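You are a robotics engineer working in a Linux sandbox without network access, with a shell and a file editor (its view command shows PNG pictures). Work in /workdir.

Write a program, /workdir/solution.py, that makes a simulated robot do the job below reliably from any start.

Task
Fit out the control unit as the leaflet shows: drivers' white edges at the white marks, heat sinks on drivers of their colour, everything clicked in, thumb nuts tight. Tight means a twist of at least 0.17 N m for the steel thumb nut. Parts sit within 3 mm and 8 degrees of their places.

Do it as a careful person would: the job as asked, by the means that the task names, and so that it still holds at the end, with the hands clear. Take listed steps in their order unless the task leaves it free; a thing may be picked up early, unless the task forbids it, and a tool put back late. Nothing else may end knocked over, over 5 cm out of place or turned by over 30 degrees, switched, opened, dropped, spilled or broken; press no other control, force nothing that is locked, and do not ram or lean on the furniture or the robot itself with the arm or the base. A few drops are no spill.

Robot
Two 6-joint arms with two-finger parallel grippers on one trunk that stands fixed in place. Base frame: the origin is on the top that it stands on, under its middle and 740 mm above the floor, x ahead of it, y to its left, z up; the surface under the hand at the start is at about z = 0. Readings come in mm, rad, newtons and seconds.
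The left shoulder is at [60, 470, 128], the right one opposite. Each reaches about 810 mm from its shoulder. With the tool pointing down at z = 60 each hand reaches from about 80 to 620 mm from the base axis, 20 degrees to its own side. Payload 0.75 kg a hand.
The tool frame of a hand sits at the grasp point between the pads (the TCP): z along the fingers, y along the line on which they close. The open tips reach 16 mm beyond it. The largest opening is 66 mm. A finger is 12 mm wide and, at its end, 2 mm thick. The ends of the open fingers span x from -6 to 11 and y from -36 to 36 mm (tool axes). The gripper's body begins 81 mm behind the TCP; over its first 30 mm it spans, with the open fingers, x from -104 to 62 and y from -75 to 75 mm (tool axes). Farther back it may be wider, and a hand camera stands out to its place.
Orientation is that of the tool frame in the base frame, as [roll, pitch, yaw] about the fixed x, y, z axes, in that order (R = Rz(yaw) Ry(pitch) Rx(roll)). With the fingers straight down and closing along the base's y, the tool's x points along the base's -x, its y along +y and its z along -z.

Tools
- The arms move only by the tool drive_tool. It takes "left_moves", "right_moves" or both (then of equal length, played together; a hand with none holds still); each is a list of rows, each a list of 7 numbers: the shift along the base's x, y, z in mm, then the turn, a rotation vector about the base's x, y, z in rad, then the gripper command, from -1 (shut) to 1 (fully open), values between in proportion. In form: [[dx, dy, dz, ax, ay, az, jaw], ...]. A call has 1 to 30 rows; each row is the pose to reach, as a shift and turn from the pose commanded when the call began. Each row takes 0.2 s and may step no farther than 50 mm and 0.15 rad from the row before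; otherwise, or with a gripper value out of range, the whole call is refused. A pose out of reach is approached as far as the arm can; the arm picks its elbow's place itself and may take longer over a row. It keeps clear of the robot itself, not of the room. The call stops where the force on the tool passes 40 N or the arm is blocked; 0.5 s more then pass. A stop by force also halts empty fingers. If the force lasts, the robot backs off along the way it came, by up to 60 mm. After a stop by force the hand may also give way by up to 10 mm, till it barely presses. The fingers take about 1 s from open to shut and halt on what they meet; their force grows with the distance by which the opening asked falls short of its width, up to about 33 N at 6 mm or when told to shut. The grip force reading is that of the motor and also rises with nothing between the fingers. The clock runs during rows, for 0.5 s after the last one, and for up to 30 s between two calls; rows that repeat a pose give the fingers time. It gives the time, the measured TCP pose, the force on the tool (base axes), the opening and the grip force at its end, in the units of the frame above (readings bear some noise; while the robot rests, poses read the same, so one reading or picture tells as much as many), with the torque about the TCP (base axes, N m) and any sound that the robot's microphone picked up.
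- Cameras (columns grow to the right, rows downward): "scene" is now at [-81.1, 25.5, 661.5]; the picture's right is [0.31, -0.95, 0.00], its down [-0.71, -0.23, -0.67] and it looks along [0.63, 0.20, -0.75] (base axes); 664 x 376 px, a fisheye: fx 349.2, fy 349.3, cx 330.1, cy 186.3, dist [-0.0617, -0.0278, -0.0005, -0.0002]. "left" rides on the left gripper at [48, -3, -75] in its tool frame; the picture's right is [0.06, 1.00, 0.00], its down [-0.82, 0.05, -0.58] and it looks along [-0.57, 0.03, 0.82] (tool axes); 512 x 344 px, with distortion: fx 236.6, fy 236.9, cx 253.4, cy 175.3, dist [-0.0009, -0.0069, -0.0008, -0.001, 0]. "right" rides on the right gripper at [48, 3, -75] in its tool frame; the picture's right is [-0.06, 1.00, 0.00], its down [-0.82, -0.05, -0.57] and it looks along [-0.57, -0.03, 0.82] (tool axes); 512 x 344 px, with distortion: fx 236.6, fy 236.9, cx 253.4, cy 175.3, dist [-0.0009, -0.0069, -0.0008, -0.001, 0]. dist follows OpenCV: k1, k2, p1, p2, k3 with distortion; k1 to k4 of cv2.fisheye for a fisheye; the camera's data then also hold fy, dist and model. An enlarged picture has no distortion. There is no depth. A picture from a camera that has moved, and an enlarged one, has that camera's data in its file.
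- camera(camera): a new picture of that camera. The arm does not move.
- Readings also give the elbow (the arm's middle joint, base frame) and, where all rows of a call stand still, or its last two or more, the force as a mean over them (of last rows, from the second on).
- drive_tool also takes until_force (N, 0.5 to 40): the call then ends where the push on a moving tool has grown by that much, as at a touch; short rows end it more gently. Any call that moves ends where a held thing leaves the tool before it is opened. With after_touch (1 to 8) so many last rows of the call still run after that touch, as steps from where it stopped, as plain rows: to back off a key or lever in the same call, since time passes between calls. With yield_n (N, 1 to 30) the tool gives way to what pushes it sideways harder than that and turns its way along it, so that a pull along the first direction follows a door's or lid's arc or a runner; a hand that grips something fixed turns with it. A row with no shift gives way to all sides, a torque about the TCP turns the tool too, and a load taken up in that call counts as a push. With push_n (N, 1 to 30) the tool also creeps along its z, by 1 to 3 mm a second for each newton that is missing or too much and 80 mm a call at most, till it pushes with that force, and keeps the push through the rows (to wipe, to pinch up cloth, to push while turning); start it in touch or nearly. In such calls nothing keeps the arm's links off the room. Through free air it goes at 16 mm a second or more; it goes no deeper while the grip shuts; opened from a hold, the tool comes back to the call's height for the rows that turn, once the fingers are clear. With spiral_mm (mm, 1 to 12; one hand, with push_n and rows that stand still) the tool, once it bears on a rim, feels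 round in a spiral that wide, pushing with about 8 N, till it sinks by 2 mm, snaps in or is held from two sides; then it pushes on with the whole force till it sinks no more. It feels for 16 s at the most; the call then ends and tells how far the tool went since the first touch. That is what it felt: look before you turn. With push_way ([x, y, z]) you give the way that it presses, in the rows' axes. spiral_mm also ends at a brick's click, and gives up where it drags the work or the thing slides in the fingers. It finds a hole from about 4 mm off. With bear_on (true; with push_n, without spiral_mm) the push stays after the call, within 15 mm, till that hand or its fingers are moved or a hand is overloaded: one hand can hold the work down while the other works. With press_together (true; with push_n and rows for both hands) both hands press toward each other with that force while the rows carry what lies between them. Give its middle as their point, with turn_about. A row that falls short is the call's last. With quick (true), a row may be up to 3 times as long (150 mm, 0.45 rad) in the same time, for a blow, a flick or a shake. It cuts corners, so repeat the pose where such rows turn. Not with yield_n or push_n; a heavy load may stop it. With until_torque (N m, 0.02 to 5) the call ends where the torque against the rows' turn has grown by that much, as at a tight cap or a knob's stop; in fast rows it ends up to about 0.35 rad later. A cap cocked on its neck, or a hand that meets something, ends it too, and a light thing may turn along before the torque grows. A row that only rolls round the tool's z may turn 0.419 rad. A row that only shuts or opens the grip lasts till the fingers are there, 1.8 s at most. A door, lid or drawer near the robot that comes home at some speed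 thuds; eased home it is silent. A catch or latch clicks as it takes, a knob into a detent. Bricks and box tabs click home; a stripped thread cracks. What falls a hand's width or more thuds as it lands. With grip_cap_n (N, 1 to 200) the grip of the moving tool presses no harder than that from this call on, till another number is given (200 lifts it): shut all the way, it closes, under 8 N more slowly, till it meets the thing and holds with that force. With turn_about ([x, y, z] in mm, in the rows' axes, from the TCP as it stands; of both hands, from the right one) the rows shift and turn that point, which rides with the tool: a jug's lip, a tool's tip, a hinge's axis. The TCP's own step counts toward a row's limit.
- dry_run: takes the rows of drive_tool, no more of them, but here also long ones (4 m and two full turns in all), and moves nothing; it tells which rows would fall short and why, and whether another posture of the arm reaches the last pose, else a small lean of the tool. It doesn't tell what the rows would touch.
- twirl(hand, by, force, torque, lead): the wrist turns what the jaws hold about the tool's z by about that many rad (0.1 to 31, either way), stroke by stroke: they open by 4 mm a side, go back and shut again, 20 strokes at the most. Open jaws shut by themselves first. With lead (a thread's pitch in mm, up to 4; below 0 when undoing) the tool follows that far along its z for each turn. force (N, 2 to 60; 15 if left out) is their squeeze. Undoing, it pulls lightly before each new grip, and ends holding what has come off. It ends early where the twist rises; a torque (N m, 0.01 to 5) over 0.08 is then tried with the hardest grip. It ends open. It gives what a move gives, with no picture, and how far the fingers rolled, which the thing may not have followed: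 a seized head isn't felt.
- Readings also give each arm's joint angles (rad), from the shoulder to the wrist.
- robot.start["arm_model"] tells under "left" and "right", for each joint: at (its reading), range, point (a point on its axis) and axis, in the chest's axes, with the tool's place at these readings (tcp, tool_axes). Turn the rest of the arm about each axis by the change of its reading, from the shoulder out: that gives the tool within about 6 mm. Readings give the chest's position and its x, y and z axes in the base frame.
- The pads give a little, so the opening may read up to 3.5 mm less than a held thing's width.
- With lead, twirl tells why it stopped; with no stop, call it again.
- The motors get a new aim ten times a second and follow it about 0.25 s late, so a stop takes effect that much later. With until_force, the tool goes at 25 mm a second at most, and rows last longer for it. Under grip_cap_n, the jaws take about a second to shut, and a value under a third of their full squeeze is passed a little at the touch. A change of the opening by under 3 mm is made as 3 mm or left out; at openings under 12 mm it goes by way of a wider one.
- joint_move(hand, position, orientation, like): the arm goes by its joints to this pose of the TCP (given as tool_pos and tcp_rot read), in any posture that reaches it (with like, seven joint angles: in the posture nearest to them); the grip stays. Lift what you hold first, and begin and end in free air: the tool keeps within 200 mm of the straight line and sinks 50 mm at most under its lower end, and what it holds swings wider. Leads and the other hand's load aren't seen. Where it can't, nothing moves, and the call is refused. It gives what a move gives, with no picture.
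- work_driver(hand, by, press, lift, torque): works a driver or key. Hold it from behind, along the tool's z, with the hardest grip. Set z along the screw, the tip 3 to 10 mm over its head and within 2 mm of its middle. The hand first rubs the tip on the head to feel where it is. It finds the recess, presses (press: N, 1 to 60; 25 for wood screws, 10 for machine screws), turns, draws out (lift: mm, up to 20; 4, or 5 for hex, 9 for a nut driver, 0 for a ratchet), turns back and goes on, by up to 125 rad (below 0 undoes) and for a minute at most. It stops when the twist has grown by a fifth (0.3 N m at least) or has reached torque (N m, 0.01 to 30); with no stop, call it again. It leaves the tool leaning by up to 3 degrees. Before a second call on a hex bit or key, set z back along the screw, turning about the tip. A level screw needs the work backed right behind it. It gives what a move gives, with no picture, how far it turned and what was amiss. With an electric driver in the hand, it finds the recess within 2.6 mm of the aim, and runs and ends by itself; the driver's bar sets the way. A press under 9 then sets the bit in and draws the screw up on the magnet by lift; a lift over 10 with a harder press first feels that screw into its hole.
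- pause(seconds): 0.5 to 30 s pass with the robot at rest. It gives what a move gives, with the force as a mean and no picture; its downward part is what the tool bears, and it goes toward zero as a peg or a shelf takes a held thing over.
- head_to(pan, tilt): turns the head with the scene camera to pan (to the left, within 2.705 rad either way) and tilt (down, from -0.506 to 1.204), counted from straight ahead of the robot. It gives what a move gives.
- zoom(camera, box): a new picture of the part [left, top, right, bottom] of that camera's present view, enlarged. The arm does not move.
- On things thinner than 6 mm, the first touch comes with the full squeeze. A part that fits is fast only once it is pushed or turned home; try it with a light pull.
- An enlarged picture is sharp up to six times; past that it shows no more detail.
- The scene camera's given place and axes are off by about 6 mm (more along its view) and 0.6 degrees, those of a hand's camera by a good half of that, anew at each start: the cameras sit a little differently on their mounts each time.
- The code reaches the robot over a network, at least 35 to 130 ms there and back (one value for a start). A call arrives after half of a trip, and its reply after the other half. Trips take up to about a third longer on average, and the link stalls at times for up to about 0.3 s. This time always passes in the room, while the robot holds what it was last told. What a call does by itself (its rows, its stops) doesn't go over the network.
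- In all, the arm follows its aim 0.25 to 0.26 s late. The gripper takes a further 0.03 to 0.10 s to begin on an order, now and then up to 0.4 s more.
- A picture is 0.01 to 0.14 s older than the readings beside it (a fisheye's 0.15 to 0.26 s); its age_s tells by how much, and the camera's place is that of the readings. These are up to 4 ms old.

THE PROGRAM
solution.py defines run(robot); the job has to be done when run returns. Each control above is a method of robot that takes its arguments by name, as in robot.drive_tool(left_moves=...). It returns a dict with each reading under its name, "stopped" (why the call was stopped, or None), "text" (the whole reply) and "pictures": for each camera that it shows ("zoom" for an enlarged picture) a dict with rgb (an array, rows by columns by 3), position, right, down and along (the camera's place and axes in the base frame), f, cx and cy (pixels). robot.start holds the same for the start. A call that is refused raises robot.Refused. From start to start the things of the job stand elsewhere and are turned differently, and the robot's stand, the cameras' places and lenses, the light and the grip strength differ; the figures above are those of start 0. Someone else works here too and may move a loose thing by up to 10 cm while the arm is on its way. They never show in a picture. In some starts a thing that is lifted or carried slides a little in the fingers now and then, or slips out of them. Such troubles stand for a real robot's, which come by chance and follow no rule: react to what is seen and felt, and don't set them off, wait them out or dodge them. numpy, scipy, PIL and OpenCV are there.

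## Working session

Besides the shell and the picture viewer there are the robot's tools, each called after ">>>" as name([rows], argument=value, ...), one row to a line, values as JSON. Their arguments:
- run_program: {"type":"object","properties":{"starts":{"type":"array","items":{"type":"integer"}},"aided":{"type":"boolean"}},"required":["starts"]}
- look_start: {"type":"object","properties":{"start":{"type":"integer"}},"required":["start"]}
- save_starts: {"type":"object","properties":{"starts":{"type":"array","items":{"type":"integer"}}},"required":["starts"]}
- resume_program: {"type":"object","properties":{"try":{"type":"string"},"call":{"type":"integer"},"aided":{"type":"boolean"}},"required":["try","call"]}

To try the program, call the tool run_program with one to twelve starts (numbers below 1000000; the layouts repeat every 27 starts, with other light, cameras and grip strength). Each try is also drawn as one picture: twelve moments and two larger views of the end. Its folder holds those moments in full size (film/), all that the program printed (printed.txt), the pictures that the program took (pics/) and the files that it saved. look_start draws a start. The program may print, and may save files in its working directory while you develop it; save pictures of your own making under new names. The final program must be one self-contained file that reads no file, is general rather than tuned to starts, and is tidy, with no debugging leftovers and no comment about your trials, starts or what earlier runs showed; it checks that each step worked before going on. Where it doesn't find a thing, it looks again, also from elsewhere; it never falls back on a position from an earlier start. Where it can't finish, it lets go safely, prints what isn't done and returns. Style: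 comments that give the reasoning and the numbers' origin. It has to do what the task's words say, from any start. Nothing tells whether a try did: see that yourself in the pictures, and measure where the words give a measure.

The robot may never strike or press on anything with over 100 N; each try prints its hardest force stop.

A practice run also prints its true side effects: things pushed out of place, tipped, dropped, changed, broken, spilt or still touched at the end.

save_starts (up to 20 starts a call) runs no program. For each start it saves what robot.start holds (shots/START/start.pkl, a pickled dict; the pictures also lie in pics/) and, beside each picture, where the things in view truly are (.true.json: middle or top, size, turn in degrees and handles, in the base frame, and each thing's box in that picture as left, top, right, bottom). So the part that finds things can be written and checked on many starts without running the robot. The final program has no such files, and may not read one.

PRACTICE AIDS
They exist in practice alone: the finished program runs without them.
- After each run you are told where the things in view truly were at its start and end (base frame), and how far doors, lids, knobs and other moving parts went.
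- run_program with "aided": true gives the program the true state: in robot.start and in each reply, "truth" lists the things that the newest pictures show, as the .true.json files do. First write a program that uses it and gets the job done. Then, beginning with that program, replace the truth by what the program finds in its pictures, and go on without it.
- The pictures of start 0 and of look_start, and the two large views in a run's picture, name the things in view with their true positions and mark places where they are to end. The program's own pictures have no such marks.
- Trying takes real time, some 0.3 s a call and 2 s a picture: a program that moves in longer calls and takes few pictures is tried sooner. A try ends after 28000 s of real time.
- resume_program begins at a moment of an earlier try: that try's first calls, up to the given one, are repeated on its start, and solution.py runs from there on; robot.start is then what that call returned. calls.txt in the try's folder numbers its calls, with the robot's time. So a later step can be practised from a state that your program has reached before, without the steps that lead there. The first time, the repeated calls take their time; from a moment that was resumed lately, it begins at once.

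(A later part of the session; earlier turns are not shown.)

```bash
cd /workdir; cat src/50_arm.py
```

```text
# ------------------------------------------------------------------ the arms
# The links are those of robot.start['arm_model']: waist, shoulder, elbow and a wrist whose three axes meet.

SHOULDER = {'left': np.array([59.7, 470, 128.1]), 'right': np.array([59.7, -470, 128.1])}
JOINT_SIGNS = {'left': np.array([-1, 1, 1, -1, 1, -1]), 'right': np.ones(6)}
UPPER_ARM, FOREARM, HAND, ELBOW_BEND = 305.94, 300.0, 200.0, 0.1974
# The joints' ranges less a margin; the elbow and the wrist also stay away from their straight positions.
LOWEST = np.array([-2.9, -1.7, 0.34, -2.9, 0.35, -2.9])
HIGHEST = np.array([2.9, 1.17, 2.95, 2.9, 2.1, 2.9])
# On the way it may use a part of that margin.
ENDS = LOWEST - [0.1, 0.08, 0.1, 0.1, 0.2, 0.1], HIGHEST + [0.1, 0.03, 0.12, 0.1, 0.07, 0.1]
# A joint sticks until its aim has moved by up to this much (rad), as seen in sweeps back and forth.
STICKING = np.array([0.012, 0.055, 0.028, 0.022, 0.018, 0.014])
# By so much the places scatter where it comes to rest on the same move.
SCATTER = np.array([0.002, 0.005, 0.007, 0.003, 0.005, 0.003])
# The joints' stiffness in N mm per rad.
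SPRINGS = np.array([43, 265, 227, 10.4, 37, 10.4]) * 1e3
# Swung to and fro by these angles, a wrist joint ends within 2 mrad of its aim; else it moves in jumps of 5 to 12.
SHAKE = np.array([18, -14, 11, -9, 7, -5, 3, 0, 0]) / 1000
SHOULDER_JOINT, ROLL_JOINT = np.eye(6)[[1, 5]]
REACH = 604.0
DOWN = np.diag([-1.0, 1.0, -1.0])


def forward(side, q):
    upper, fore = rz(q[0]) @ ry(q[1] + ELBOW_BEND), rz(q[0]) @ ry(q[1] + q[2])
    R = fore @ rz(q[3]) @ ry(q[4]) @ rz(q[5])
    return pose(R, SHOULDER[side] + UPPER_ARM * upper[:, 2] + FOREARM * fore[:, 2] + HAND * R[:, 2])


def inverse(side, T):
    """Joint angles with the elbow up; for a pose that is too far, those of the arm stretched toward it."""
    wrist = T[:3, 3] - HAND * T[:3, 2] - SHOULDER[side]
    bend = np.arccos(np.clip((wrist @ wrist - UPPER_ARM ** 2 - FOREARM ** 2) / (2 * UPPER_ARM * FOREARM), -1, 1))
    waist, elbow = np.arctan2(wrist[1], wrist[0]), bend + ELBOW_BEND
    shoulder = (np.arctan2(np.hypot(*wrist[:2]), wrist[2]) - ELBOW_BEND
                - np.arctan2(FOREARM * np.sin(bend), UPPER_ARM + FOREARM * np.cos(bend)))
    M = (rz(waist) @ ry(shoulder + elbow)).T @ T[:3, :3]
    return np.array([waist, shoulder, elbow, np.arctan2(M[1, 2], M[0, 2]), np.arccos(np.clip(M[2, 2], -1, 1)),
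                     np.arctan2(M[2, 1], -M[2, 0])])


def droop(q):
    """How far the motors must aim beyond the joints to bear the arm's weight (fitted to rests in 32 postures)."""
    fore = ry(q[1] + q[2])
    wrist = fore @ rz(q[3])
    pull = np.cross(UP, (wrist @ ry(q[4]))[:, 2])
    shoulder = 2.8 - 20 * np.sin(q[1] + ELBOW_BEND) - 17.6 * np.sin(q[1] + q[2]) - 3 * pull[1]
    return np.array([0, shoulder, -4.7, -8.4 * pull @ fore[:, 2], -4 * pull @ wrist[:, 1], 0]) / 1000


def friction(q):
    """How far each joint trails its aim for its friction, which at the shoulder grows with the load."""
    return np.array([2.3, 8.3 - 460 * droop(q)[1], 7.7, 2.5, 4.0, 2.4]) / 1000


def slack(q):
    """How far the tightest joint is from the end of its usable range."""
    return float(np.minimum(q - LOWEST, HIGHEST - q).min())


def picture_pose(picture):
    U, _, V = np.linalg.svd(np.array([picture['right'], picture['down'], picture['along']]).T)
    return pose(U @ V, picture['position'])


def swung(T, target, way, point):
    """The tool's pose T, turned about way like the target and swung about the wrist till that point of it lies on the
    line that runs along way through its place at the target. A millimetre leans it by just a quarter of a degree."""
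    wrist, turn = carry(T, (0, 0, -HAND)), rotvec(target @ inv(T)) @ way
    lever = carry(T, point) - wrist
    miss = carry(target, point) - carry(T, point) - turn * np.cross(way, lever)
    return shift(*wrist) @ pose(rotation(turn * way + np.cross(way, miss) / (lever @ way))) @ shift(*-wrist) @ T


class Trouble(Exception):
    """A step did not come out as it should."""


class Stopped(Trouble):
    """The robot ended a move early."""


class Lost(Trouble):
    """A thing is not where it was thought to be."""


class Link:
    """The robot's controls and its newest readings."""

    def __init__(self, robot):
        self.robot, self.angles, self.sounds = robot, {}, []
        self.take(robot.start)

    def listen(self, reply):
        self.sounds += [reply['heard']] if reply.get('heard') else []
        return reply

    def take(self, reply):
        self.last = self.listen(reply)
        for side in SHOULDER:
            q = np.array(reply[f'{side}_joint angles'])[[0, 1, 3, 4, 5, 6]] * JOINT_SIGNS[side]
            # The place of the TCP is read more finely than the joints' angles that it comes from.
            change = wrap(inverse(side, pose(forward(side, q)[:3, :3], reply[f'{side}_tool_pos'])) - q)
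            self.angles[side] = q + change * (np.abs(change).max() < 0.03)
        return reply

    def snapped(self, since):
        return any('snap' in sound or 'click' in sound for sound in self.sounds[since:])

    def do(self, control, **arguments):
        return self.take(getattr(self.robot, control)(**arguments))

    def zoom(self, camera, box):
        return self.listen(self.robot.zoom(camera=camera, box=[round(float(b), 1) for b in box]))['pictures']['zoom']


class Arm:
    """One arm. Poses are the true ones of its fingers: the readings, corrected by the calibration."""

    def __init__(self, link, side, lens):
        self.link, self.side, self.lens = link, side, lens
        self.base, self.offsets, self.flange = EYE, np.zeros(6), EYE
        self.sights = []                        # joint angles, the unit's pose in the tool frame, and its true pose
        self.mount = self.eye = inv(forward(side, self.q)) @ picture_pose(lens)     # the camera as told, and as it is
        self.tint = View(lens, EYE).tint
        self.aim, self.jaw = self.q, 1.0
        self.lead = np.zeros(6)                 # the way that each joint has turned last
        self.rests = 0                          # how often it has rested since the robot last shifted its aim
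        self.bias = np.zeros(6)                 # what its friction has lately needed beyond the usual
        self.held = self.grasp = None           # the part between the fingers
        self.taken = self.grip = None           # its pose in the tool frame: when it was taken, and when last seen

    def reading(self, name):
        return self.link.last[f'{self.side}_{name}']

    @property
    def q(self):
        return self.link.angles[self.side]

    @property
    def opening(self):
        return self.reading('gripper_width')

    @property
    def T(self):
        return self.place(self.q)

    def place(self, q):
        return self.base @ forward(self.side, q + self.offsets) @ self.flange

    def solve(self, T):
        q = inverse(self.side, inv(self.base) @ T @ inv(self.flange)) - self.offsets
        return np.r_[q[:5], wrap(q[5])]

    def within_reach(self, T, spare=8.0):
        """The pose T, drawn level toward the shoulder till it lies within reach with so many mm to spare."""
        wrist = carry(inv(self.base) @ T @ inv(self.flange), (0, 0, -HAND)) - SHOULDER[self.side]
        excess = norm(wrist[:2]) - np.sqrt(max((REACH - spare) ** 2 - wrist[2] ** 2, 0))
        return shift(*(-max(excess, 0) * unit(wrist[:2]))) @ T

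    def drawn_off(self, T, way, distance):
        """The pose T, moved along way. At full stretch a small error of the aim flips the elbow over, so once the
        fingers are 9 mm away, a stretched arm also draws in."""
        return self.within_reach(shift(*way * distance) @ T, np.clip((distance - 9) / 3, 0, 12))

    def calibrate(self):
        """Fits the place of its base, its joints' offsets and its flange to the sights."""
        spreads = np.array([8, 8, 3, 0.01, 0.01, 0.02] + [0.05] * 6 + [1, 1, 1.5, 0.003, 0.003, 0.003])
        foot, weights, x = shift(*SHOULDER[self.side][:2]), np.ones(len(self.sights)), np.zeros(18)

        def misses(x):
            base, self.offsets, flange = (x * spreads).reshape(3, 6)
            self.base, self.flange = foot @ step(base) @ inv(foot), step(flange)
            return np.array([gap(true, self.place(q) @ seen) for q, seen, true in self.sights]) / [0.3, 0.3, 0.3, 0.002, 0.002, 0.0012]

        for _ in range(3):
            x = least_squares(lambda x: np.r_[x, (misses(x) * weights[:, None]).ravel()], x, method='lm', ftol=1e-4, diff_step=None).x
            weights = 1 / np.sqrt(1 + (misses(x) ** 2).mean(1) / 2)
        log('  calibrate', np.sqrt((misses(x) ** 2).mean(0)), (x * spreads / np.r_[1, 1, 1, [DEG] * 9, 1, 1, 1, [DEG] * 3]))

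    def hold(self, part, grasp, grip):
        self.held, self.grasp, part.T = part, grasp, None
        self.taken = self.grip = self.centred(grip)

    def centred(self, grip):
        """The fingers centre what they hold, and line it up with their pads."""
        closing, middle = grip[:3, self.grasp.axis], self.held.shape.middle
        R = grip[:3, :3]
        if self.held.kind != 'nut':
            R = rotation(np.cross(closing, [0, np.sign(closing[1]), 0])) @ R
        return pose(R, carry(grip, middle) * [1, 0, 1] - R @ middle)

    def bodies(self):
        """What of the hand hides things from its camera."""
        return [(fingers(round(self.opening * 2) / 2), self.T)] + ([(self.held.shape, self.T @ self.grip)] if self.held else [])

    def look(self, points, margin=0.0):
        """An enlarged picture that shows these points with so many mm round them."""
        lens, X = self.lens, carry(inv(self.T @ self.eye), np.atleast_2d(points))
        depth = np.maximum(X[:, 2:], 30)
        at, pad = lens['f'] * X[:, :2] / depth + [lens['cx'], lens['cy']], lens['f'] * margin / depth
        size = np.array(lens['rgb'].shape[1::-1], float)
        low, high = np.clip((at - pad).min(0), 0, size), np.clip((at + pad).max(0), 0, size)
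        # The shapes are true to about 0.2 mm: more than 6 pixels a mm would only show their faults.
        half = size / 2 * np.clip(max(((high - low) / size).max(), lens['f'] / depth.min() / 6), 1 / 6, 1)
        middle = np.clip((low + high) / 2, half, size - half)
        return View(self.link.zoom(self.side, [*(middle - half), *(middle + half)]), self.T @ self.eye, self.tint)

    def rows(self, aims):
        A, *rest = (forward(self.side, q + droop(q) + self.bias) for q in (self.aim, *aims))
        rows, turn = [], np.zeros(3)
        for B in rest:
            # Past half a turn the rotation vector goes on growing rather than flipping over.
            w = rotvec(B[:3, :3] @ A[:3, :3].T)
            turn = min(w, w - 2 * np.pi * unit(w), key=lambda v: norm(v - turn))
            rows.append([*map(float, B[:3, 3] - A[:3, 3]), *map(float, turn), self.jaw])
        return {f'{self.side}_moves': rows}

    def allowed(self, T, spare):
        """The robot keeps the hand well away from the arm's own base, and only it knows just how far."""
        inward = SHOULDER[self.side][:2] - carry(T, TIP)[:2]
        if norm(inward) > 215:
            return True
        way = np.linspace(self.aim, self.solve(shift(*-60 * unit(inward), 130) @ T), 9)[1:]
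        way = [*way, self.solve(shift(*spare * unit(inward)) @ T)]
        short = self.link.listen(self.link.robot.dry_run(**self.rows(way))).get(f'{self.side} hand would fall short', '')
        return str(len(way)) not in short.split('(')[0]

    def follow(self, aims, **options):
        """Moves the aim through these joint angles, a row each, or more where a step is too long."""
        path, aims = [], np.clip(aims, *ENDS)
        for start, end in zip([self.aim, *aims], aims):
            n = 1
            while True:
                poses = [forward(self.side, start + (end - start) * k / n) for k in range(n + 1)]
                steps = np.array([gap(A, B) for A, B in zip(poses, poses[1:])])
                turn = 0.135 if np.abs(end - start)[:5].max() > 1e-9 else 0.3        # a mere roll may be faster
                if np.linalg.norm(steps[:, :3], axis=1).max() < 44 and np.linalg.norm(steps[:, 3:], axis=1).max() < turn:
                    break
                n += 1 + n // 4
            path += [start + (end - start) * k / n for k in range(1, n + 1)]
            self.lead = np.clip(self.lead + (end - start) / friction(end), -1, 1)
        # 20 rows turn by less than half a turn, so that their rotation vectors stay unambiguous.
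        for first in range(0, len(path), 20):
            reply = self.link.do('drive_tool', **self.rows(path[first:first + 20]), **options)
            self.aim = path[first:first + 20][-1]
            behind = np.abs(self.aim - self.q).max()
            short = 'short by' in reply['text'] or behind > 0.4
            if short or reply['stopped'] or 'now the measured one' in reply['text'] or 'push_n' in options:
                self.aim, self.lead, self.rests, self.bias = self.q, np.zeros(6), 0, np.zeros(6)
            self.check(reply)
            if short and behind > 0.1:
                raise Stopped(f'the {self.side} arm has fallen short')
        return reply

    def check(self, reply):
        # The thinnest part, a fuse, keeps the fingers more than 3 mm apart.
        if self.held and self.jaw == -1 and (self.opening < 1.5 or 'left the tool' in (reply['stopped'] or '')):
            part, self.held = self.held, None
            part.hints = [carry(self.T @ self.grip, part.shape.middle)]
            raise Trouble(f'the {part.name} has slipped out of the {self.side} hand')
        if reply['stopped']:
            raise Stopped(reply['stopped'])

    def rested(self):
        """Rows count from the robot's own aim, which stops and falling short shift unseen. At rest in free air
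        the joints tell where it is, but for where they happen to stick: so it is the mean of all the rests that
        counts, and what is left of each is put down to friction."""
        error = self.aim - self.q - self.lead * friction(self.q)
        change = error - np.clip(0.6 * error, -SCATTER, SCATTER)
        self.rests = 1 + self.rests * (np.abs(change).max() < 0.035)        # more than that is not friction
        log('      rested', error * 1000, self.rests, self.bias * 1000)
        self.aim, self.bias = self.aim - change, (self.bias + change) * (1 - 1 / self.rests)

    def relax(self):
        """Ends any push or pull, and stays where it is."""
        self.follow([self.q] * 2)
        self.lead = np.zeros(6)

    def open_to(self, width, **options):
        self.jaw = float(np.clip(width / 33 - 1, -1, 1))
        return self.follow([self.aim] * 2, **options)

    def roll_to(self, angle, **options):
        return self.follow([np.r_[self.aim[:5], angle]], **options)

    def come_in(self, target, way, back=25.0):
        """Arrives at the target along the direction way, from so many mm back, with every joint last moved as it
        moves on that way. Then the joints' friction holds the hand off its aim by the same amount each time,
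        and the hand goes straight on when the aim does."""
        goal = self.solve(target)
        start, before = (goal + wrap(self.solve(self.drawn_off(target, -way, d)) - goal) for d in (back, 6))
        turning = np.where(goal - before < -1e-3, -1, 1)
        aim = goal + turning * friction(goal)
        wound = aim - turning * np.maximum(turning * (goal - start), 1.3 * STICKING)
        self.follow([aim + start - goal, wound, wound, *(wound + (aim - wound) * k for k in (0.4, 0.7, 0.9, 1, 1, 1))])
        self.rested()

    def settle(self, target, way):
        """Comes in until the wrist can do the rest."""
        for _ in range(3):
            self.come_in(target, way)
            miss = carry(self.T, TIP) - carry(target, TIP)
            log('    settle', miss, rotvec(self.T @ inv(target)) / DEG)
            if norm(np.cross(miss, way)) < 2.0 and norm(miss) < 4.0 and norm(gap(self.T, target)[3:]) < 1.0 * DEG:
                break

    def steer(self, target, way, point, advance):
        """Goes on along way by so many mm, and onto the target's line."""
        start = swung(self.T, target, way, point)
        self.glide([shift(*way * d) @ start for d in np.linspace(0, advance, int(advance / 4) + 2)[1:]])

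    def trim(self, target, way, point, reach, fine=0.35, drop=0.0):
        """Swings a point of the tool onto the target's line, till no wrist joint puts it off by more than fine mm,
        nor what reaches so far out from the tool's axis. With drop, this is to hold after a dip by that much."""
        level = carry(self.T, point)[2] - drop
        for _ in range(5):
            q = self.dipped(self.q, point, level if drop else None)
            change = wrap(self.solve(swung(self.place(q), target, way, point)) - q)
            wrong = np.abs(change) * [0, 0, 0, HAND * np.sin(q[4]), HAND, reach] > fine
            log('    trim', change[3:] * 1000)
            if not wrong.any():
                break
            aim = np.where(wrong, self.q + change, self.aim)
            self.follow([aim + wrong * angle for angle in SHAKE])
            self.aim, self.lead = aim + 0.6 * wrong * (self.q - aim), self.lead * ~wrong

    def dipped(self, q, point, level):
        """The joint angles q with the shoulder turned till that point of the tool is at that level."""
        for _ in range(3 if level is not None else 0):
            here, on = (carry(self.place(q + SHOULDER_JOINT * angle), point)[2] for angle in (0, 1e-3))
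            q = q + SHOULDER_JOINT * 1e-3 * (level - here) / (on - here)
        return q

    def dip(self, point, drop, force, others=None):
        """Lowers a point of the tool by drop mm, and on till it bears with that force or a few mm more. Only the
        shoulder turns, and the others aim nearer to where they are: they stay stuck, so the way is a known arc without their jumps."""
        at, rising = carry(self.T, point), drop < 0 and not force
        lead, ease = SHOULDER_JOINT * (-1 if rising else 1), np.inf if rising else 0.6 * friction(self.q)
        others = self.aim + np.clip(self.q - self.aim, -ease, ease) if others is None else others
        aim = self.dipped(self.q, point, at[2] - drop) + lead * (friction(self.q) + self.leaning(-UP * force, at))
        start, aim = (np.where(SHOULDER_JOINT, shoulder, others) for shoulder in (self.aim, aim))
        self.follow([*np.linspace(start, aim, int(abs(drop) / 3) + 3)[1:], aim])
        self.lead = lead

    def bearing(self, point, force, place):
        """The aim with which a point of the tool presses down with that force. The soft wrist would creep aside from
        one push to the next, so it is drawn back to within 1.5 mm of the place where the pushes began."""
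        at = carry(self.T, point)
        astray = (place - at) * [1, 1, 0]
        back = swung(self.T, shift(*unit(astray) * max(norm(astray) - 1.5, 0)) @ self.T, -UP, point)
        return self.q + wrap(self.solve(back) - self.q) + SHOULDER_JOINT * friction(self.q) + self.leaning(-UP * force, at)

    def rock(self, point, force, place):
        """Presses down with that point of the tool, while the wrist pushes it round in a circle and twists it to and
        fro. Sideways it takes some 0.3 of the push to move a pin down a funnel; more would slide the unit."""
        at, pressing, ramp = carry(self.T, point), self.bearing(point, force, place), (0.5, 1, 1, 1, 1, 1, 1, 1, 0.7, 0.3)
        self.follow([pressing] + [pressing + share * (self.leaning(0.3 * force * rz(1.05 * k)[:, 0], at) + ROLL_JOINT * 0.02 * np.sin(1.7 * k))
                                  for k, share in enumerate(ramp)] + [pressing])

    def leaning(self, force, point):
        """By how much the aim must go beyond the joints for that point of the hand to press with that force (N)."""
        local = carry(inv(self.T), point)
        slopes = np.array([carry(self.place(self.q + 1e-4 * axis), local) - point for axis in np.eye(6)]) / 1e-4
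        return slopes @ force / SPRINGS

    def glide(self, poses):
        """Goes on from where the hand is through these poses. A joint that turns back is first given its slack."""
        q, lead, half, aims = self.q, self.lead, friction(self.q), []
        sag = self.aim - q - lead * half
        for T in poses:
            new = q + wrap(self.solve(self.within_reach(T, 0)) - q)
            turned = np.where(np.abs(new - q) > 0.0012, np.sign(new - q), lead)
            if (turned * lead < 0).any():
                aims.append(q + sag + turned * half)
            q, lead = new, turned
            aims.append(q + sag + lead * half)
        self.follow([*aims, aims[-1]])
        self.lead = lead

    def withdraw(self, way, distance):
        self.glide([self.drawn_off(self.T, way, d) for d in (2, 5, 9, 15, 25, distance, distance)])

    def unfold(self):
        """An elbow that has flipped over only comes back by way of the straight arm."""
        for _ in range(4):
            if self.q[2] < ELBOW_BEND - 0.02:
                outward = unit(carry(forward(self.side, self.q), (0, 0, -HAND)) - SHOULDER[self.side])
                self.link.do('drive_tool', **{f'{self.side}_moves': [[*map(float, 6 * outward), 0.0, 0.0, 0.0, self.jaw]]})
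                self.aim, self.lead, self.rests, self.bias = self.q, np.zeros(6), 0, np.zeros(6)
                log('  unfold', self.q)
```

```bash
cd /workdir; cat src/90_job.py; cat src/10_maths.py; cat dev/harness.py; cat dev/x_all.py
```

```text
# ------------------------------------------------------------------ the job

class Job(Worker):
    def best_fittings(self, part):
        """Under a tilted hand, the flat blades of a fuse or a relay wedge. So that is only tried when detours have not helped."""
        fittings = self.fittings(part)
        margin = 1.5 + 3 * max(part.detours - 1, 0) if part.kind in ('fuse', 'relay') else np.inf
        return [option for option in fittings if option.cost < fittings[0].cost + margin]

    def plan(self, part):
        """A route to the part's seat, or else a detour that begins with its first entry, or None."""
        fittings = self.best_fittings(part)
        return self.route(part, self.takings(part, part.T), fittings) or self.detour(part, self.takings(part, part.T, np.inf), fittings)

    def fetch(self, part):
        """Takes the part up, and passes it on if it has to be turned."""
        plan = None if part.T is None else self.plan(part)
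        if plan is None:
            if part.T is None or not self.inspect(part, carry(part.T, part.shape.middle)):
                self.search(part)
            plan = self.plan(part)
        for dearer in (4, 8, 20, 20):
            if plan is None:
                raise Trouble(f'no hand can take the {part.name} where it lies')
            log('PLAN', part.name, len(plan), plan[0].arm.side, plan[0].grasp.axis, plan[0].grasp.cost, plan[0].cost, plan[-1].arm.side, plan[-1].grasp.cost, plan[-1].cost)
            if self.approach(plan[0], part, dearer):
                break
            plan = self.plan(part)
        else:
            raise Trouble(f'the {part.name} looks different from each side')
        self.take(plan[0], part)
        if len(plan) == 2:
            self.put_aside(plan[0].arm)
        elif plan[1] is not None:
            self.hand_over(plan[0].arm, plan[1], plan[2])

    def put_aside(self, arm):
        """Lays the held part down where it can be taken better."""
        part = arm.held
        held = Option(0, arm, arm.grasp._replace(T=inv(arm.grip)), arm.T @ arm.grip, arm.opening)
        detour = self.detour(part, [held], self.best_fittings(part))
        if detour is None:
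            raise Trouble(f'there is no room to lay the {part.name} down')
        log('ASIDE', part.name, detour[1].T[:3, 3])
        self.lay_down(detour[1])

    def deliver(self, arm):
        """Fits the held part if the way it is held allows that."""
        part = arm.held
        fittings = [option for option in self.fittings(part) if option.arm is arm and option.grasp.number == arm.grasp.number
                    and self.still_fits(arm, inv(self.unit) @ option.T)]
        if not fittings:
            return self.put_aside(arm)
        seat = inv(self.unit) @ fittings[0].T
        # How it sits along the pads is the least sure, so after a refusal it is tried a little to one side and the other.
        self.line_up(arm, seat @ shift(*np.eye(3)[1 - arm.grasp.axis] * (0, 1.2, -1.2)[part.refusals % 3]))
        {'bridge': self.set_on_studs, 'nut': self.screw_on}.get(part.kind, self.click_in)(fittings[0], seat)

    def back_off(self):
        """After a mishap, takes both hands away from whatever they may be touching."""
        for arm in sorted(self.arms, key=lambda arm: arm.held is not None):
            arm.unfold()
            arm.relax()
            if arm.T[2, 3] < 230:
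                arm.withdraw(UP if arm.held else -arm.T[:3, 2], 30)
            arm.rested()

    def install(self, part):
        mishap = None
        for _ in range(16):
            try:
                if mishap:
                    self.back_off()
                    if isinstance(mishap, Lost) or (part.T is None and not part.seated and not self.holder(part)):
                        self.survey()
                    mishap = None
                if part.seated:
                    self.return_to(part)
                elif not self.holder(part):
                    self.fetch(part)
                if self.holder(part):
                    self.deliver(self.holder(part))
            except Trouble as trouble:
                log('TROUBLE', trouble)
                mishap = trouble
            if part.fitted:
                return
        raise mishap or Trouble(f'the {part.name} cannot be brought to its place')

    def clear_hands(self):
        """Lays down whatever is still held, and draws both hands away from the work."""
        for _ in range(3):
            try:
                self.back_off()
                for arm in self.arms:
                    if arm.held:
                        self.put_aside(arm)
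                    self.park(arm)
                return
            except Trouble as trouble:
                print(f'While clearing the hands: {trouble}')


def run(robot):
    job = Job(robot)
    try:
        job.set_up()
        for part in job.parts:
            job.install(part)
    except (Trouble, robot.Refused) as trouble:
        print(f'Giving up: {trouble}')
    if job.unit is not None:
        job.clear_hands()
    missing = [part.name for part in job.parts if not part.fitted]
    print('Not fitted: ' + ', '.join(missing) if missing else 'The control unit is fitted out.')
import collections
import functools
import itertools

import cv2
import numpy as np
from scipy.optimize import least_squares, linear_sum_assignment
from scipy.spatial import ConvexHull
from scipy.spatial.transform import Rotation

# ------------------------------------------------------------------ poses (4 x 4 matrices; mm, rad)

DEG = np.pi / 180
EYE = np.eye(4)
UP = np.array([0.0, 0.0, 1.0])


def pose(R=np.eye(3), p=(0, 0, 0)):
    T = np.eye(4)
    T[:3, :3], T[:3, 3] = R, p
    return T


def shift(x=0.0, y=0.0, z=0.0):
    return pose(p=(x, y, z))


def rx(a):
    c, s = np.cos(a), np.sin(a)
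    return np.array([[1, 0, 0], [0, c, -s], [0, s, c]])


def ry(a):
    c, s = np.cos(a), np.sin(a)
    return np.array([[c, 0, s], [0, 1, 0], [-s, 0, c]])


def rz(a):
    c, s = np.cos(a), np.sin(a)
    return np.array([[c, -s, 0], [s, c, 0], [0, 0, 1]])


def inv(T):
    return pose(T[:3, :3].T, -T[:3, :3].T @ T[:3, 3])


def carry(T, points):
    return np.asarray(points, float) @ T[:3, :3].T + T[:3, 3]


def rotvec(R):
    return Rotation.from_matrix(R[:3, :3]).as_rotvec()


def rotation(w):
    return cv2.Rodrigues(np.asarray(w, float))[0]


def step(x):
    """The pose that shifts by x[:3] and turns by the rotation vector x[3:]."""
    return pose(rotation(x[3:]), x[:3])


def gap(A, B):
    """Shift and rotation vector from pose A to pose B, in A's axes: A @ step(gap(A, B)) is B."""
    D = inv(A) @ B
    return np.r_[D[:3, 3], rotvec(D)]


def norm(v):
    return float(np.linalg.norm(v))


def unit(v):
    return v / (np.linalg.norm(v, axis=-1, keepdims=True) + 1e-12)


def wrap(a):
    return (a + np.pi) % (2 * np.pi) - np.pi


def yaw_of(T):
    return np.arctan2(T[1, 0], T[0, 0])


def flat(x, y, yaw, z=0.0):
    return pose(rz(yaw), (x, y, z))


# ======== dev harness
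import pickle, base64, time, traceback, zlib
np.set_printoptions(precision=2,suppress=True,linewidth=200)
LAST=[0]; LIMIT=[300]; CALLS=[0]; MOVES=[]; VIEWS=[]; ROOM=[None]
TROUBLES=[]
def log(*a):
    if isinstance(a[0],str) and a[0]=='TROUBLE': TROUBLES.append(a)
    print(f'[{CALLS[0]}]',*[np.round(x,2) if isinstance(x,(float,np.floating)) else x for x in a],flush=True)
class Counting:
    def __init__(s,r): s._r=r; s.start=r.start; s.Refused=r.Refused
    def __getattr__(s,n):
        f=getattr(s._r,n)
        def g(**k):
            CALLS[0]+=1; r=f(**k)
            if r.get('stopped'): log('STOPPED',n,r['stopped'][:130])
            t=r.get('text','') if n!='dry_run' else ''
            if CALLS[0]-LAST[0]>LIMIT[0]: raise SystemError('dev limit')
            if r.get('heard'): log('HEARD',r['heard'])
            if 'short' in t: log('TEXT',[l[-110:] for l in t.split('\n') if 'short' in l])
            if r.get('truth'): TRUTH.update({t['name']:t for t in r['truth']})
            return r
        return g
TRUTH={}
_follow=Arm.follow
def follow(self,aims,**o):
    r=_follow(self,aims,**o); MOVES.append((CALLS[0],self.side,self.aim.copy(),self.q.copy(),self.lead.copy(),self.reading('force'),self.offsets)); return r
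Arm.follow=follow
_look=Arm.look
def look(self,*a,**k):
    v=_look(self,*a,**k); v.call=CALLS[0]
    VIEWS.append(dict(call=CALLS[0],side=self.side,T=v.T,tool=self.T,opening=self.opening,tint=self.tint,held=self.held and ROOM[0].parts.index(self.held),grip=self.grip,unit=ROOM[0].unit,f=v.f,c=v.centre)); return v
Arm.look=look
SH={'fuse':FUSE_RACK,'driver':DRIVER_RACK}
def state(room):
    d={k:v for k,v in room.__dict__.items() if k not in('link','arms','parts','racks','fixed')}
    d['racks']={k:room.racks[v] for k,v in SH.items() if v in room.racks}
    d['parts']=[{k:v for k,v in p.__dict__.items() if k!='shape'} for p in room.parts]
    d['arms']=[dict({k:v for k,v in a.__dict__.items() if k not in('link','lens','held','grasp')},held=a.held and room.parts.index(a.held),
                    grasp=getattr(a,'grasp',None) and tuple(a.grasp),lens={k:v for k,v in a.lens.items() if k!='rgb'}) for a in room.arms]
    d['call']=CALLS[0]; return d
def checkpoint(room,name=''):
    for t in TRUTH.values():
        if name and name.split()[0] in t['name']+' white black orange'*(t['name'] in('relay','square fan','fan bridge')) and name.split()[-1] in t['name']: log('TRUE',t['name'],carry(inv(room.unit),t['centre']),'yaw',round(wrap(t['yaw']*DEG-yaw_of(room.unit))/DEG),'tilt',t['tilt'])
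    LAST[0]=CALLS[0]; pickle.dump(state(room),open(f'state_{CALLS[0]}.pkl','wb')); log('CHECKPOINT',name)
def truly(room,side,word):
    r=room.link.robot.camera(camera=side)
    for t in r.get('truth',[]):
        if (word in t['name'] and t['centre'][2]>30) or t['name']=='control unit': log('TRUE',t['name'],t['centre'],t['yaw'],'tilt',t['tilt'],t.get('foot_top_z'))
def restore(cls,robot,d):
    room=cls.__new__(cls); room.link=Link(robot); room.parts=parts_in_order(); LAST[0]=CALLS[0]=d['call']
    room.fixed=[(ARM_BASE, shift(*place[:2])) for place in SHOULDER.values()] + [(HEAD_POST, EYE)]
    room.__dict__.update({k:v for k,v in d.items() if k not in('arms','parts','racks','call')}); room.racks={SH[k]:v for k,v in d['racks'].items()}
    for p,e in zip(room.parts,d['parts']): p.__dict__.update({k:v for k,v in e.items() if k not in("seat","rim")}); p.seated=p.seated or p.fitted; p.T=None if p.seated else p.T
    room.arms=[]
    for e in d['arms']:
        a=Arm.__new__(Arm); a.rests=0; a.bias=np.zeros(6); a.__dict__.update(e); a.link=room.link; a.lens=dict(e['lens'],rgb=np.zeros((344,512,3),'u1')); a.held=None if e['held'] is None else room.parts[e['held']]
        if e.get('grasp'): a.grasp=Grasp(*e['grasp'])
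        room.arms.append(a)
    return room
def harness(robot,cls,body):
    robot=Counting(robot); t0=time.time()
    try:
        if STATE: room=ROOM[0]=restore(cls,robot,pickle.loads(base64.b64decode(STATE)))
        else:
            room=ROOM[0]=cls(robot); room.set_up(); room.link.do('pause',seconds=.5); checkpoint(room,'set up')
        body(room)
    except Exception: print("EXC",[l.strip() for l in traceback.format_exc().split("\n") if l.startswith("  File") or (l and l[0]!=" ")][-7:])
    pickle.dump(dict(moves=MOVES,views=VIEWS),open('dev.pkl','wb')); log('END real',time.time()-t0,'cpu',time.process_time(),'sim',room.link.last['t'])
LIMIT[0]=450
def body(room):
    report=[]
    for k,part in enumerate(room.parts):
        if part.fitted or (part.kind=='sink' and not room.parts[k-4].fitted) or (k>14 and not room.parts[14].fitted): continue
        c=CALLS[0]; n=len(TROUBLES)
        try: room.install(part)
        except (Trouble,SystemError) as e:
            log('FAILED',part.name,e); LAST[0]=CALLS[0]; room.clear_hands()
        room.link.do('pause',seconds=.5); checkpoint(room,part.name); report.append(f"{k}:{CALLS[0]-c}{'!'*(len(TROUBLES)-n)}{'' if part.fitted else ' FAILED'}")
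    room.clear_hands(); room.link.robot.camera(camera='scene'); print('\n'*3+' '*1500); print('REPORT',' '.join(report))
def run(robot): harness(robot,Job,body)
```

```bash
cd /workdir; cat src/20_solids.py src/30_models.py
```

```text
# ------------------------------------------------------------------ shapes made of convex solids

# Colours of faces that look up, as the cameras show them under neutral light (RGB).
PAINTS = {
    'mat': (88, 112, 124), 'black': (48, 46, 45), 'finger': (30, 30, 30), 'case': (72, 70, 73),
    'pcb': (45, 92, 52), 'white': (225, 220, 208), 'steel': (120, 118, 116), 'brass': (160, 128, 50),
    'red': (190, 42, 36), 'green': (58, 160, 72), 'blue': (35, 80, 180), 'purple': (120, 60, 170),
    'yellow': (222, 182, 32), 'orange': (225, 105, 42), 'hole': (16, 16, 16),
}
PAINT_NO = {name: i for i, name in enumerate(PAINTS)}
PAINT_RGB = np.array(list(PAINTS.values()), float)


class Solid:
    """The convex hull of some points. A decal is drawn but takes no room."""

    def __init__(self, points, paint, decal=False):
        self.points = np.array(points, float)
        self.paint, self.decal = PAINT_NO[paint], decal
        planes = []
        for e in ConvexHull(self.points).equations:
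            if not any(np.abs(e - known).max() < 1e-4 for known in planes):
                planes.append(e)
        self.planes = np.array(planes)
        self.middle = (self.points.min(0) + self.points.max(0)) / 2
        self.radius = np.linalg.norm(self.points - self.middle, axis=1).max()
        on = np.abs(self.points @ self.planes[:, :3].T + self.planes[:, 3]) < 1e-4
        shared = np.triu(on.astype(int) @ on.T.astype(int), 1)
        self.edges = [(a, b, *np.flatnonzero(on[a] & on[b])[:2]) for a, b in np.argwhere(shared >= 2)]

    def moved(self, T):
        return Solid(carry(T, self.points), list(PAINTS)[self.paint], self.decal)


def box(x, y, z, paint, bevel=0.0, decal=False):
    """x, y, z: (low, high), or one number for a width centred on 0."""
    spans = np.array([s if np.ndim(s) else (-s / 2, s / 2) for s in (x, y, z)], float)
    middle, half = spans.mean(1), np.abs(spans[:, 1] - spans[:, 0]) / 2
    halves = [half - bevel * (1 - axis) for axis in np.eye(3)] if bevel else [half]
    return Solid([middle + h * s for h in halves for s in itertools.product((-1, 1), repeat=3)], paint, decal)


def about(middle, width):
    return middle - width / 2, middle + width / 2


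def disc(x, y, width, z, paint, sides=24, decal=False):
    angles = np.arange(sides) * 2 * np.pi / sides
    return Solid([(x + width / 2 * np.cos(a), y + width / 2 * np.sin(a), h) for h in z for a in angles], paint, decal)


class Shape:
    """Solids that move as one, with points sampled along their edges every so many mm."""

    def __init__(self, solids, spacing=0.7):
        self.solids = solids
        corners = np.vstack([s.points for s in solids])
        self.low, self.high = corners.min(0), corners.max(0)
        self.middle, self.radius = (self.low + self.high) / 2, norm(self.high - self.low) / 2
        self.corners = corners[ConvexHull(corners).vertices]
        rows = []
        for k, solid in enumerate(solids):
            for a, b, f, g in solid.edges:
                A, B = solid.points[a], solid.points[b]
                if norm(B - A) > 0.8:
                    n = max(1, round(norm(B - A) / spacing))
                    rows += [np.r_[A + (B - A) * (i + 0.5) / n, unit(B - A), solid.planes[f, :3], solid.planes[g, :3],
                                   k, a, b] for i in range(n)]
        rows = np.array(rows)
        rows = rows[self.distance(rows[:, :3]) > -0.03]
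        self.edge_at, self.edge_way, self.face_a, self.face_b = (rows[:, i:i + 3] for i in (0, 3, 6, 9))
        self.edge_id = rows[:, 12:].astype(int)
        self.edge_sharp = (self.face_a * self.face_b).sum(1) < np.cos(35 * DEG)

    def distance(self, points):
        """Lower bound of each point's distance from the shape, below 0 inside."""
        best = np.full(len(points), np.inf)
        for s in self.solids:
            if not s.decal:
                best = np.minimum(best, (points @ s.planes[:, :3].T + s.planes[:, 3]).max(1))
        return best


def cast(bodies, origin, rays):
    """First hit of each unit ray on the (shape, pose) pairs: depth, paint, normal and number of the body."""
    n = len(rays)
    depth, paint, body = np.full(n, np.inf), np.zeros(n, int), np.full(n, -1)
    normal = np.tile([0.0, 0.0, 1.0], (n, 1))

    def passing(middle, radius, d):
        along = d @ middle
        return (middle @ middle - along * along < radius * radius) & (along > -radius)

    for k, (shape, T) in enumerate(bodies):
        R = T[:3, :3]
        o = (origin - T[:3, 3]) @ R
        chosen = np.flatnonzero(passing(carry(T, shape.middle) - origin, shape.radius, rays))
        local = rays[chosen] @ R
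        for s in shape.solids if len(chosen) else ():
            near = np.flatnonzero(passing(s.middle - o, s.radius, local))
            if not len(near):
                continue
            slope = local[near] @ s.planes[:, :3].T
            t = -(s.planes[:, :3] @ o + s.planes[:, 3]) / np.where(slope == 0, 1e-12, slope)
            entering = np.where(slope < 0, t, -np.inf)
            face = entering.argmax(1)
            enter = entering[np.arange(len(near)), face]
            index = chosen[near]
            hit = (enter < np.where(slope < 0, np.inf, t).min(1)) & (enter > 0) & (enter < depth[index])
            index = index[hit]
            depth[index], paint[index], body[index] = enter[hit], s.paint, k
            normal[index] = s.planes[face[hit], :3] @ R.T
    return depth, paint, normal, body


def shaded(paint, normal):
    """The light comes from above: upright faces show about half as bright as those that look up."""
    return PAINT_RGB[paint] * (0.5 + 0.5 * np.clip(normal[:, 2:], -0.3, 1))


# ------------------------------------------------------------------ the things of the job
# All sizes were measured from close pictures. A part's origin is the middle of the face that it sits on
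# when it is fitted, with z up and x along the unit.

PCB_TOP, POST_TOP, STUD_TOP = 42.2, 76.2, 94.0
BACK_ROW, FRONT_ROW, POST_X = 22.0, -30.0, 95.0
# The leaflet's order, from the unit's -x end.
DRIVER_X = {'red': -54.0, 'green': -18.0, 'blue': 18.0, 'purple': 54.0}
FUSE_X = {'red': -70.0, 'blue': -47.0, 'yellow': -24.0}
RELAY_X = 4.0
BLOCK_X = {'green': 36.0, 'orange': 65.0}
SOCKET_TOP = {'driver': 50.65, 'fuse': 52.15, 'relay': 51.2, 'block': 53.2}
CHIP_TOP, CHIP_Y, BRIDGE_TOP, NUT_TOP = 7.4, 1.5, 8.8, 13.0
SIDES = (-1, 1)


def unit_solids():
    def socket(kind, x, y, width, depth, paint):
        return box(about(x, width), about(y, depth), (PCB_TOP, SOCKET_TOP[kind]), paint)

    solids = [box(210, 130, (6, 37.1), 'case'), box(170, 112.1, (39.6, PCB_TOP), 'pcb'),
              box(10, about(-6, 10), (PCB_TOP, 42.9), 'black'), socket('relay', RELAY_X, FRONT_ROW, 16.2, 28.1, 'white')]
    for x in DRIVER_X.values():
        solids += [socket('driver', x, BACK_ROW, 20, 24, 'black'), box(about(x, 14.3), (4.85, 8.1), (PCB_TOP, 42.4), 'white')]
    solids += [socket('fuse', x, FRONT_ROW, 9, 22, 'black') for x in FUSE_X.values()]
    solids += [socket('block', x, FRONT_ROW, 14.1, 25.1, colour) for colour, x in BLOCK_X.items()]
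    for side in SIDES:
        solids += [box(about(side * POST_X, 16), about(BACK_ROW, 30), (36, POST_TOP), 'case', 0.9),
                   disc(side * POST_X, BACK_ROW, 5.8, (POST_TOP, STUD_TOP), 'white', 12)]
        solids += [disc(side * 80, y, 5, (PCB_TOP, 43.6), 'steel', 10) for y in (-51, 51)]
    return solids


def driver_solids(colour):
    solids = [box(18, (-12.45, 12.5), (4, 5.4), colour), box(16.9, (-12.5, -8.73), (3.99, 5.85), 'white'),
              box(8.9, about(CHIP_Y, 8.9), (5.4, CHIP_TOP), 'black')]
    for side in SIDES:
        solids += [box(about(side * 6.35, 4.3), 23.6, (0, 4), colour)]
        solids += [box(about(side * 6.35, 0.65), about((k - 3.5) * 2.54, 0.65), (-5.8, 0), 'brass') for k in range(8)]
    return solids


def sink_solids(colour):
    return [box(14, 14, (0, 3.6), colour)] + [box(14, about(y, 2.4), (3, 13), colour) for y in (-5.8, 0, 5.8)]


def fuse_solids(colour):
    return [box(4, 18, (0, 11), colour, 0.6), box(5, 19, (10.4, 12.4), colour, 0.3)] + [
        box(0.6, about(side * 4.7, 5.3), (-6.6, 0), 'brass') for side in SIDES]


def relay_solids(colour):
    return [box(14, 28, (0, 24), colour, 0.8)] + [box(about(side * 3.2, 0.6), about((k - 1.5) * 5.85, 2.6), (-5.8, 0), 'brass')
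                                                   for side in SIDES for k in range(4)]


def block_solids(colour):
    return [box(12, 22, (0, 15), colour, 0.8), box(7, 18, (-7.8, 1), colour, 0.5)] + [
        disc(0, y, 3, (14, 15.05), 'white', 8, decal=True) for y in (-7.5, -2.5, 2.5, 7.5)]


def bridge_solids(colour):
    solids, top = [], (BRIDGE_TOP - 1, BRIDGE_TOP + 0.02)
    for s in SIDES:
        solids += [box((s * 28, s * 106), 26, (0, BRIDGE_TOP), colour), disc(s * POST_X, 0, 6.8, top, 'hole', 16, decal=True)]
        for t in SIDES:
            solids += [box((s * 21.9, s * 24.8), (t * 13, t * 24.8), (top[0], 13), colour),
                       box((s * 13, s * 20.5), (t * 21.9, t * 24.8), (top[0], 13), colour)]
    # The plate in the middle, as wedges round its hole.
    ways = [np.array([np.cos(a), np.sin(a)]) for a in np.arange(17) * np.pi / 8]
    for pair in zip(ways, ways[1:]):
        ring = [p for way in pair for p in (17.2 * way, way / np.abs(way).max() * [28, 25])]
        solids.append(Solid([(*p, z) for p in ring for z in (0, BRIDGE_TOP)], colour))
    return solids


def nut_solids(colour):
    """Its polished sides mirror the mat."""
    return [disc(0, 0, 23.2, (12, NUT_TOP + 0.02), colour, decal=True), disc(0, 0, 23.1, (4.5, 12.5), 'mat'),
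            disc(0, 0, 13.5, (0, 5), 'mat', 12), disc(0, 0, 6.55, (12, NUT_TOP + 0.04), 'hole', 16, decal=True)]


def fan_solids(colour):
    return [box(40, 40, (0, 15), colour, 0.4), disc(0, 0, 17.3, (14, 15.02), 'white', decal=True)]


def rack(length, sockets):
    """The parts came in two racks. sockets: x, width, depth, height, and the middles and width of its slots."""
    solids = [box(length, 44.5, (0, 2.5), 'white')]
    for x, width, depth, top, slots, slot in sockets:
        solids += [box(about(x, width), depth, (1, top), 'white')]
        solids += [box(about(x + dx, slot), depth - 4, (top - 1, top + 0.02), 'case', decal=True) for dx in slots]
    return Shape(solids, 1.5)


UNIT = Shape(unit_solids(), 1.5)
RACK_SEATS = [shift(x, 0, 11) for x in (-72, -24, 24, 72)]
DRIVER_RACK = rack(191, [(T[0, 3], 20, 24, 11, (-6.35, 6.35), 2) for T in RACK_SEATS])
FUSE_RACK = rack(237, [(x, 9, 22, 12.5, (0,), 2.5) for x in (-99.5, -61, -22.5)] + [(17.5, 16, 28, 11.5, (-3.2, 3.2), 2.5)]
                 + [(x, 14, 25, 13.5, (0,), 8.5) for x in (61, 102.5)])
# The leaflet is an A3 board that leans back by 30 degrees; its origin is the middle of its foot. Its ends are found
# less surely than its foot, so it is taken to be 15 mm longer at each.
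LEAFLET = Shape([Solid([(x, y, z) for y in (-225, 225) for x, z in ((0, 0), (150, 257), (200, 0))], 'white')], 6)
ARM_BASE = Shape([disc(0, 0, 220, (0, 22), 'case', 12), disc(0, 0, 150, (0, 190), 'case', 12), box((-220, 0), 130, (0, 90), 'case')], 8)
HEAD_POST = Shape([disc(5, 0, 110, (0, 12), 'steel', 12),
                   Solid([(x, y, z) for y in (-40, 40) for x, z in ((-40, 0), (45, 0), (-120, 400), (-40, 400))], 'case')], 8)
LYING = ry(np.pi / 2)


class Part:
    """A part of the job. seat is its place in the unit's frame; T is where it is, None while that is unknown."""

    def __init__(self, kind, colour, solids, seat, turns=2, lying=False):
        self.kind, self.colour, self.name = kind, colour, f'{colour} {kind}'
        self.shape, self.seat, self.lying = Shape(solids(colour), 1.0 if kind == 'bridge' else 0.5), seat, lying
        self.paints = [colour] + ['brass'] * (kind == 'relay')     # on a rack as white as it is, its pins give it away
        self.turns = turns      # so many turns about its z leave it looking the same
        self.T = None
        self.seated = self.clicked = self.fitted = False        # it was left in its seat; it snapped; it was checked there
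        self.hints, self.missed = [], []            # places where it may be, and where it was looked for in vain
        self.failures = collections.Counter()       # by arm and grasp
        self.refusals = self.doubts = self.detours = 0      # how often it did not go in, looked askew and was laid down
        self.heard = 0                              # how many sounds there had been when it was last set in
        # At this height above its seat it first meets something: with its pins, or on the studs or the lugs.
        self.rim = {'bridge': STUD_TOP - POST_TOP, 'nut': STUD_TOP - POST_TOP - BRIDGE_TOP, 'fan': 4.2}.get(kind, -self.shape.low[2])

    def misses(self, place):
        return sum(norm((place - missed)[:2]) < 20 for missed in self.missed)

    def twins(self, T):
        return [T @ pose(rz(2 * np.pi * k / self.turns)) for k in range(self.turns)]

    def turned_like(self, T, like):
        """The same thing as at T, described by the pose that is nearest to like."""
        M = T[:3, :3].T @ like[:3, :3]
        angle, period = np.arctan2(M[1, 0] - M[0, 1], M[0, 0] + M[1, 1]), 2 * np.pi / self.turns
        return T @ pose(rz(angle if self.kind == 'nut' else period * round(angle / period)))

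    def resting(self, R, spot):
        """Its pose when it is turned by R and rests on the level of that spot, with its middle over it."""
        middle = R @ self.shape.middle
        return pose(R, (spot[0] - middle[0], spot[1] - middle[1], spot[2] - (self.shape.corners @ R[2]).min()))

    def usual_poses(self, spot):
        yaws = np.arange(0, 360 / (1 if self.lying else self.turns), 6 if self.kind == 'bridge' else 15) * DEG
        return [self.resting(rz(yaw) @ (LYING if self.lying else np.eye(3)), spot) for yaw in yaws]

    def any_poses(self, spot):
        """Rotations some 25 degrees apart."""
        ups = [(0, 0), (np.pi, 0)] + [(lean * DEG, a) for lean, n in ((25, 6), (55, 10), (90, 12), (135, 8))
                                      for a in np.arange(0, 2 * np.pi / self.turns - 0.01, 2 * np.pi / n)]
        return [self.resting(rz(yaw) @ ry(lean) @ rz(a), spot) for lean, a in ups for yaw in np.arange(0, 360, 24) * DEG]


def spot_under(place, unit_pose):
    """The spot on the table, or on the unit's board, under a place."""
    on_unit = (np.abs(carry(inv(unit_pose), place)[:2]) < UNIT.high[:2]).all()
    return np.array([place[0], place[1], PCB_TOP * on_unit])


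def parts_in_order():
    """The leaflet's steps 2 to 9."""
    on_driver, on_bridge = SOCKET_TOP['driver'] + CHIP_TOP, POST_TOP + BRIDGE_TOP
    return [
        *(Part('driver', c, driver_solids, shift(x, BACK_ROW, SOCKET_TOP['driver']), 1) for c, x in DRIVER_X.items()),
        *(Part('sink', c, sink_solids, shift(x, BACK_ROW + CHIP_Y, on_driver)) for c, x in DRIVER_X.items()),
        *(Part('fuse', c, fuse_solids, shift(x, FRONT_ROW, SOCKET_TOP['fuse']), lying=True) for c, x in FUSE_X.items()),
        Part('relay', 'white', relay_solids, shift(RELAY_X, FRONT_ROW, SOCKET_TOP['relay']), lying=True),
        *(Part('block', c, block_solids, shift(x, FRONT_ROW, SOCKET_TOP['block']), lying=True) for c, x in BLOCK_X.items()),
        Part('bridge', 'orange', bridge_solids, shift(0, BACK_ROW, POST_TOP)),
        *(Part('nut', 'steel', nut_solids, shift(side * POST_X, BACK_ROW, on_bridge), 12) for side in SIDES),
        Part('fan', 'black', fan_solids, shift(0, BACK_ROW, on_bridge), 4)]


# ------------------------------------------------------------------ the hand, in its tool frame

TIP = np.array([3.3, 0.0, 16.0])        # the middle between the fingers' ends, which are 10 mm wide


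def finger_solids(opening):
    """Each finger is an A-frame. From its end, the inner face falls back by 0.10 mm a mm and the outer by 0.46."""
    solids = []
    for side in SIDES:
        def prism(*corners):
            return Solid([(x, side * (opening / 2 + y), z) for x, z in corners
                          for y in (0.103 * (16 - max(z, -34)), 1.8 + 0.455 * (16 - max(z, -34)))], 'finger')

        solids += [prism((3.3, 16), (8.3, 16), (17.9, -34), (8.2, -34), (2, -1.5)),
                   prism((3.3, 16), (-1.7, 16), (-20.1, -34), (-9.9, -34), (2, -1.5)),
                   prism((17.9, -34), (8.2, -34), (19, -58), (27, -60), (29, -52), (27, -46)),
                   prism((-20.1, -34), (-9.9, -34), (-18, -58), (-28, -58)), prism((-27, -56), (26, -56), (22, -70), (-22, -70))]
    return solids


@functools.cache
def fingers(opening):
    return Shape(finger_solids(opening), 0.7)


# Rail, camera, empty camera mount and wrist, each a little larger than it shows in pictures.
HAND_BODY = Shape([box((-28, 30), 152, (-112, -68), 'black'), box((25, 64), 40, (-115, -64), 'black'),
                   box((-105, -20), 56, (-140, -80), 'black'), box(70, 84, (-235, -112), 'black')], 8)


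@functools.cache
def hand_points(opening):
    """Points on the fingers, and on the rest of the hand."""
    on_fingers = fingers(2).edge_at[::5]
    return on_fingers + np.outer(np.sign(on_fingers[:, 1]), [0, opening / 2 - 1, 0]), HAND_BODY.edge_at
```

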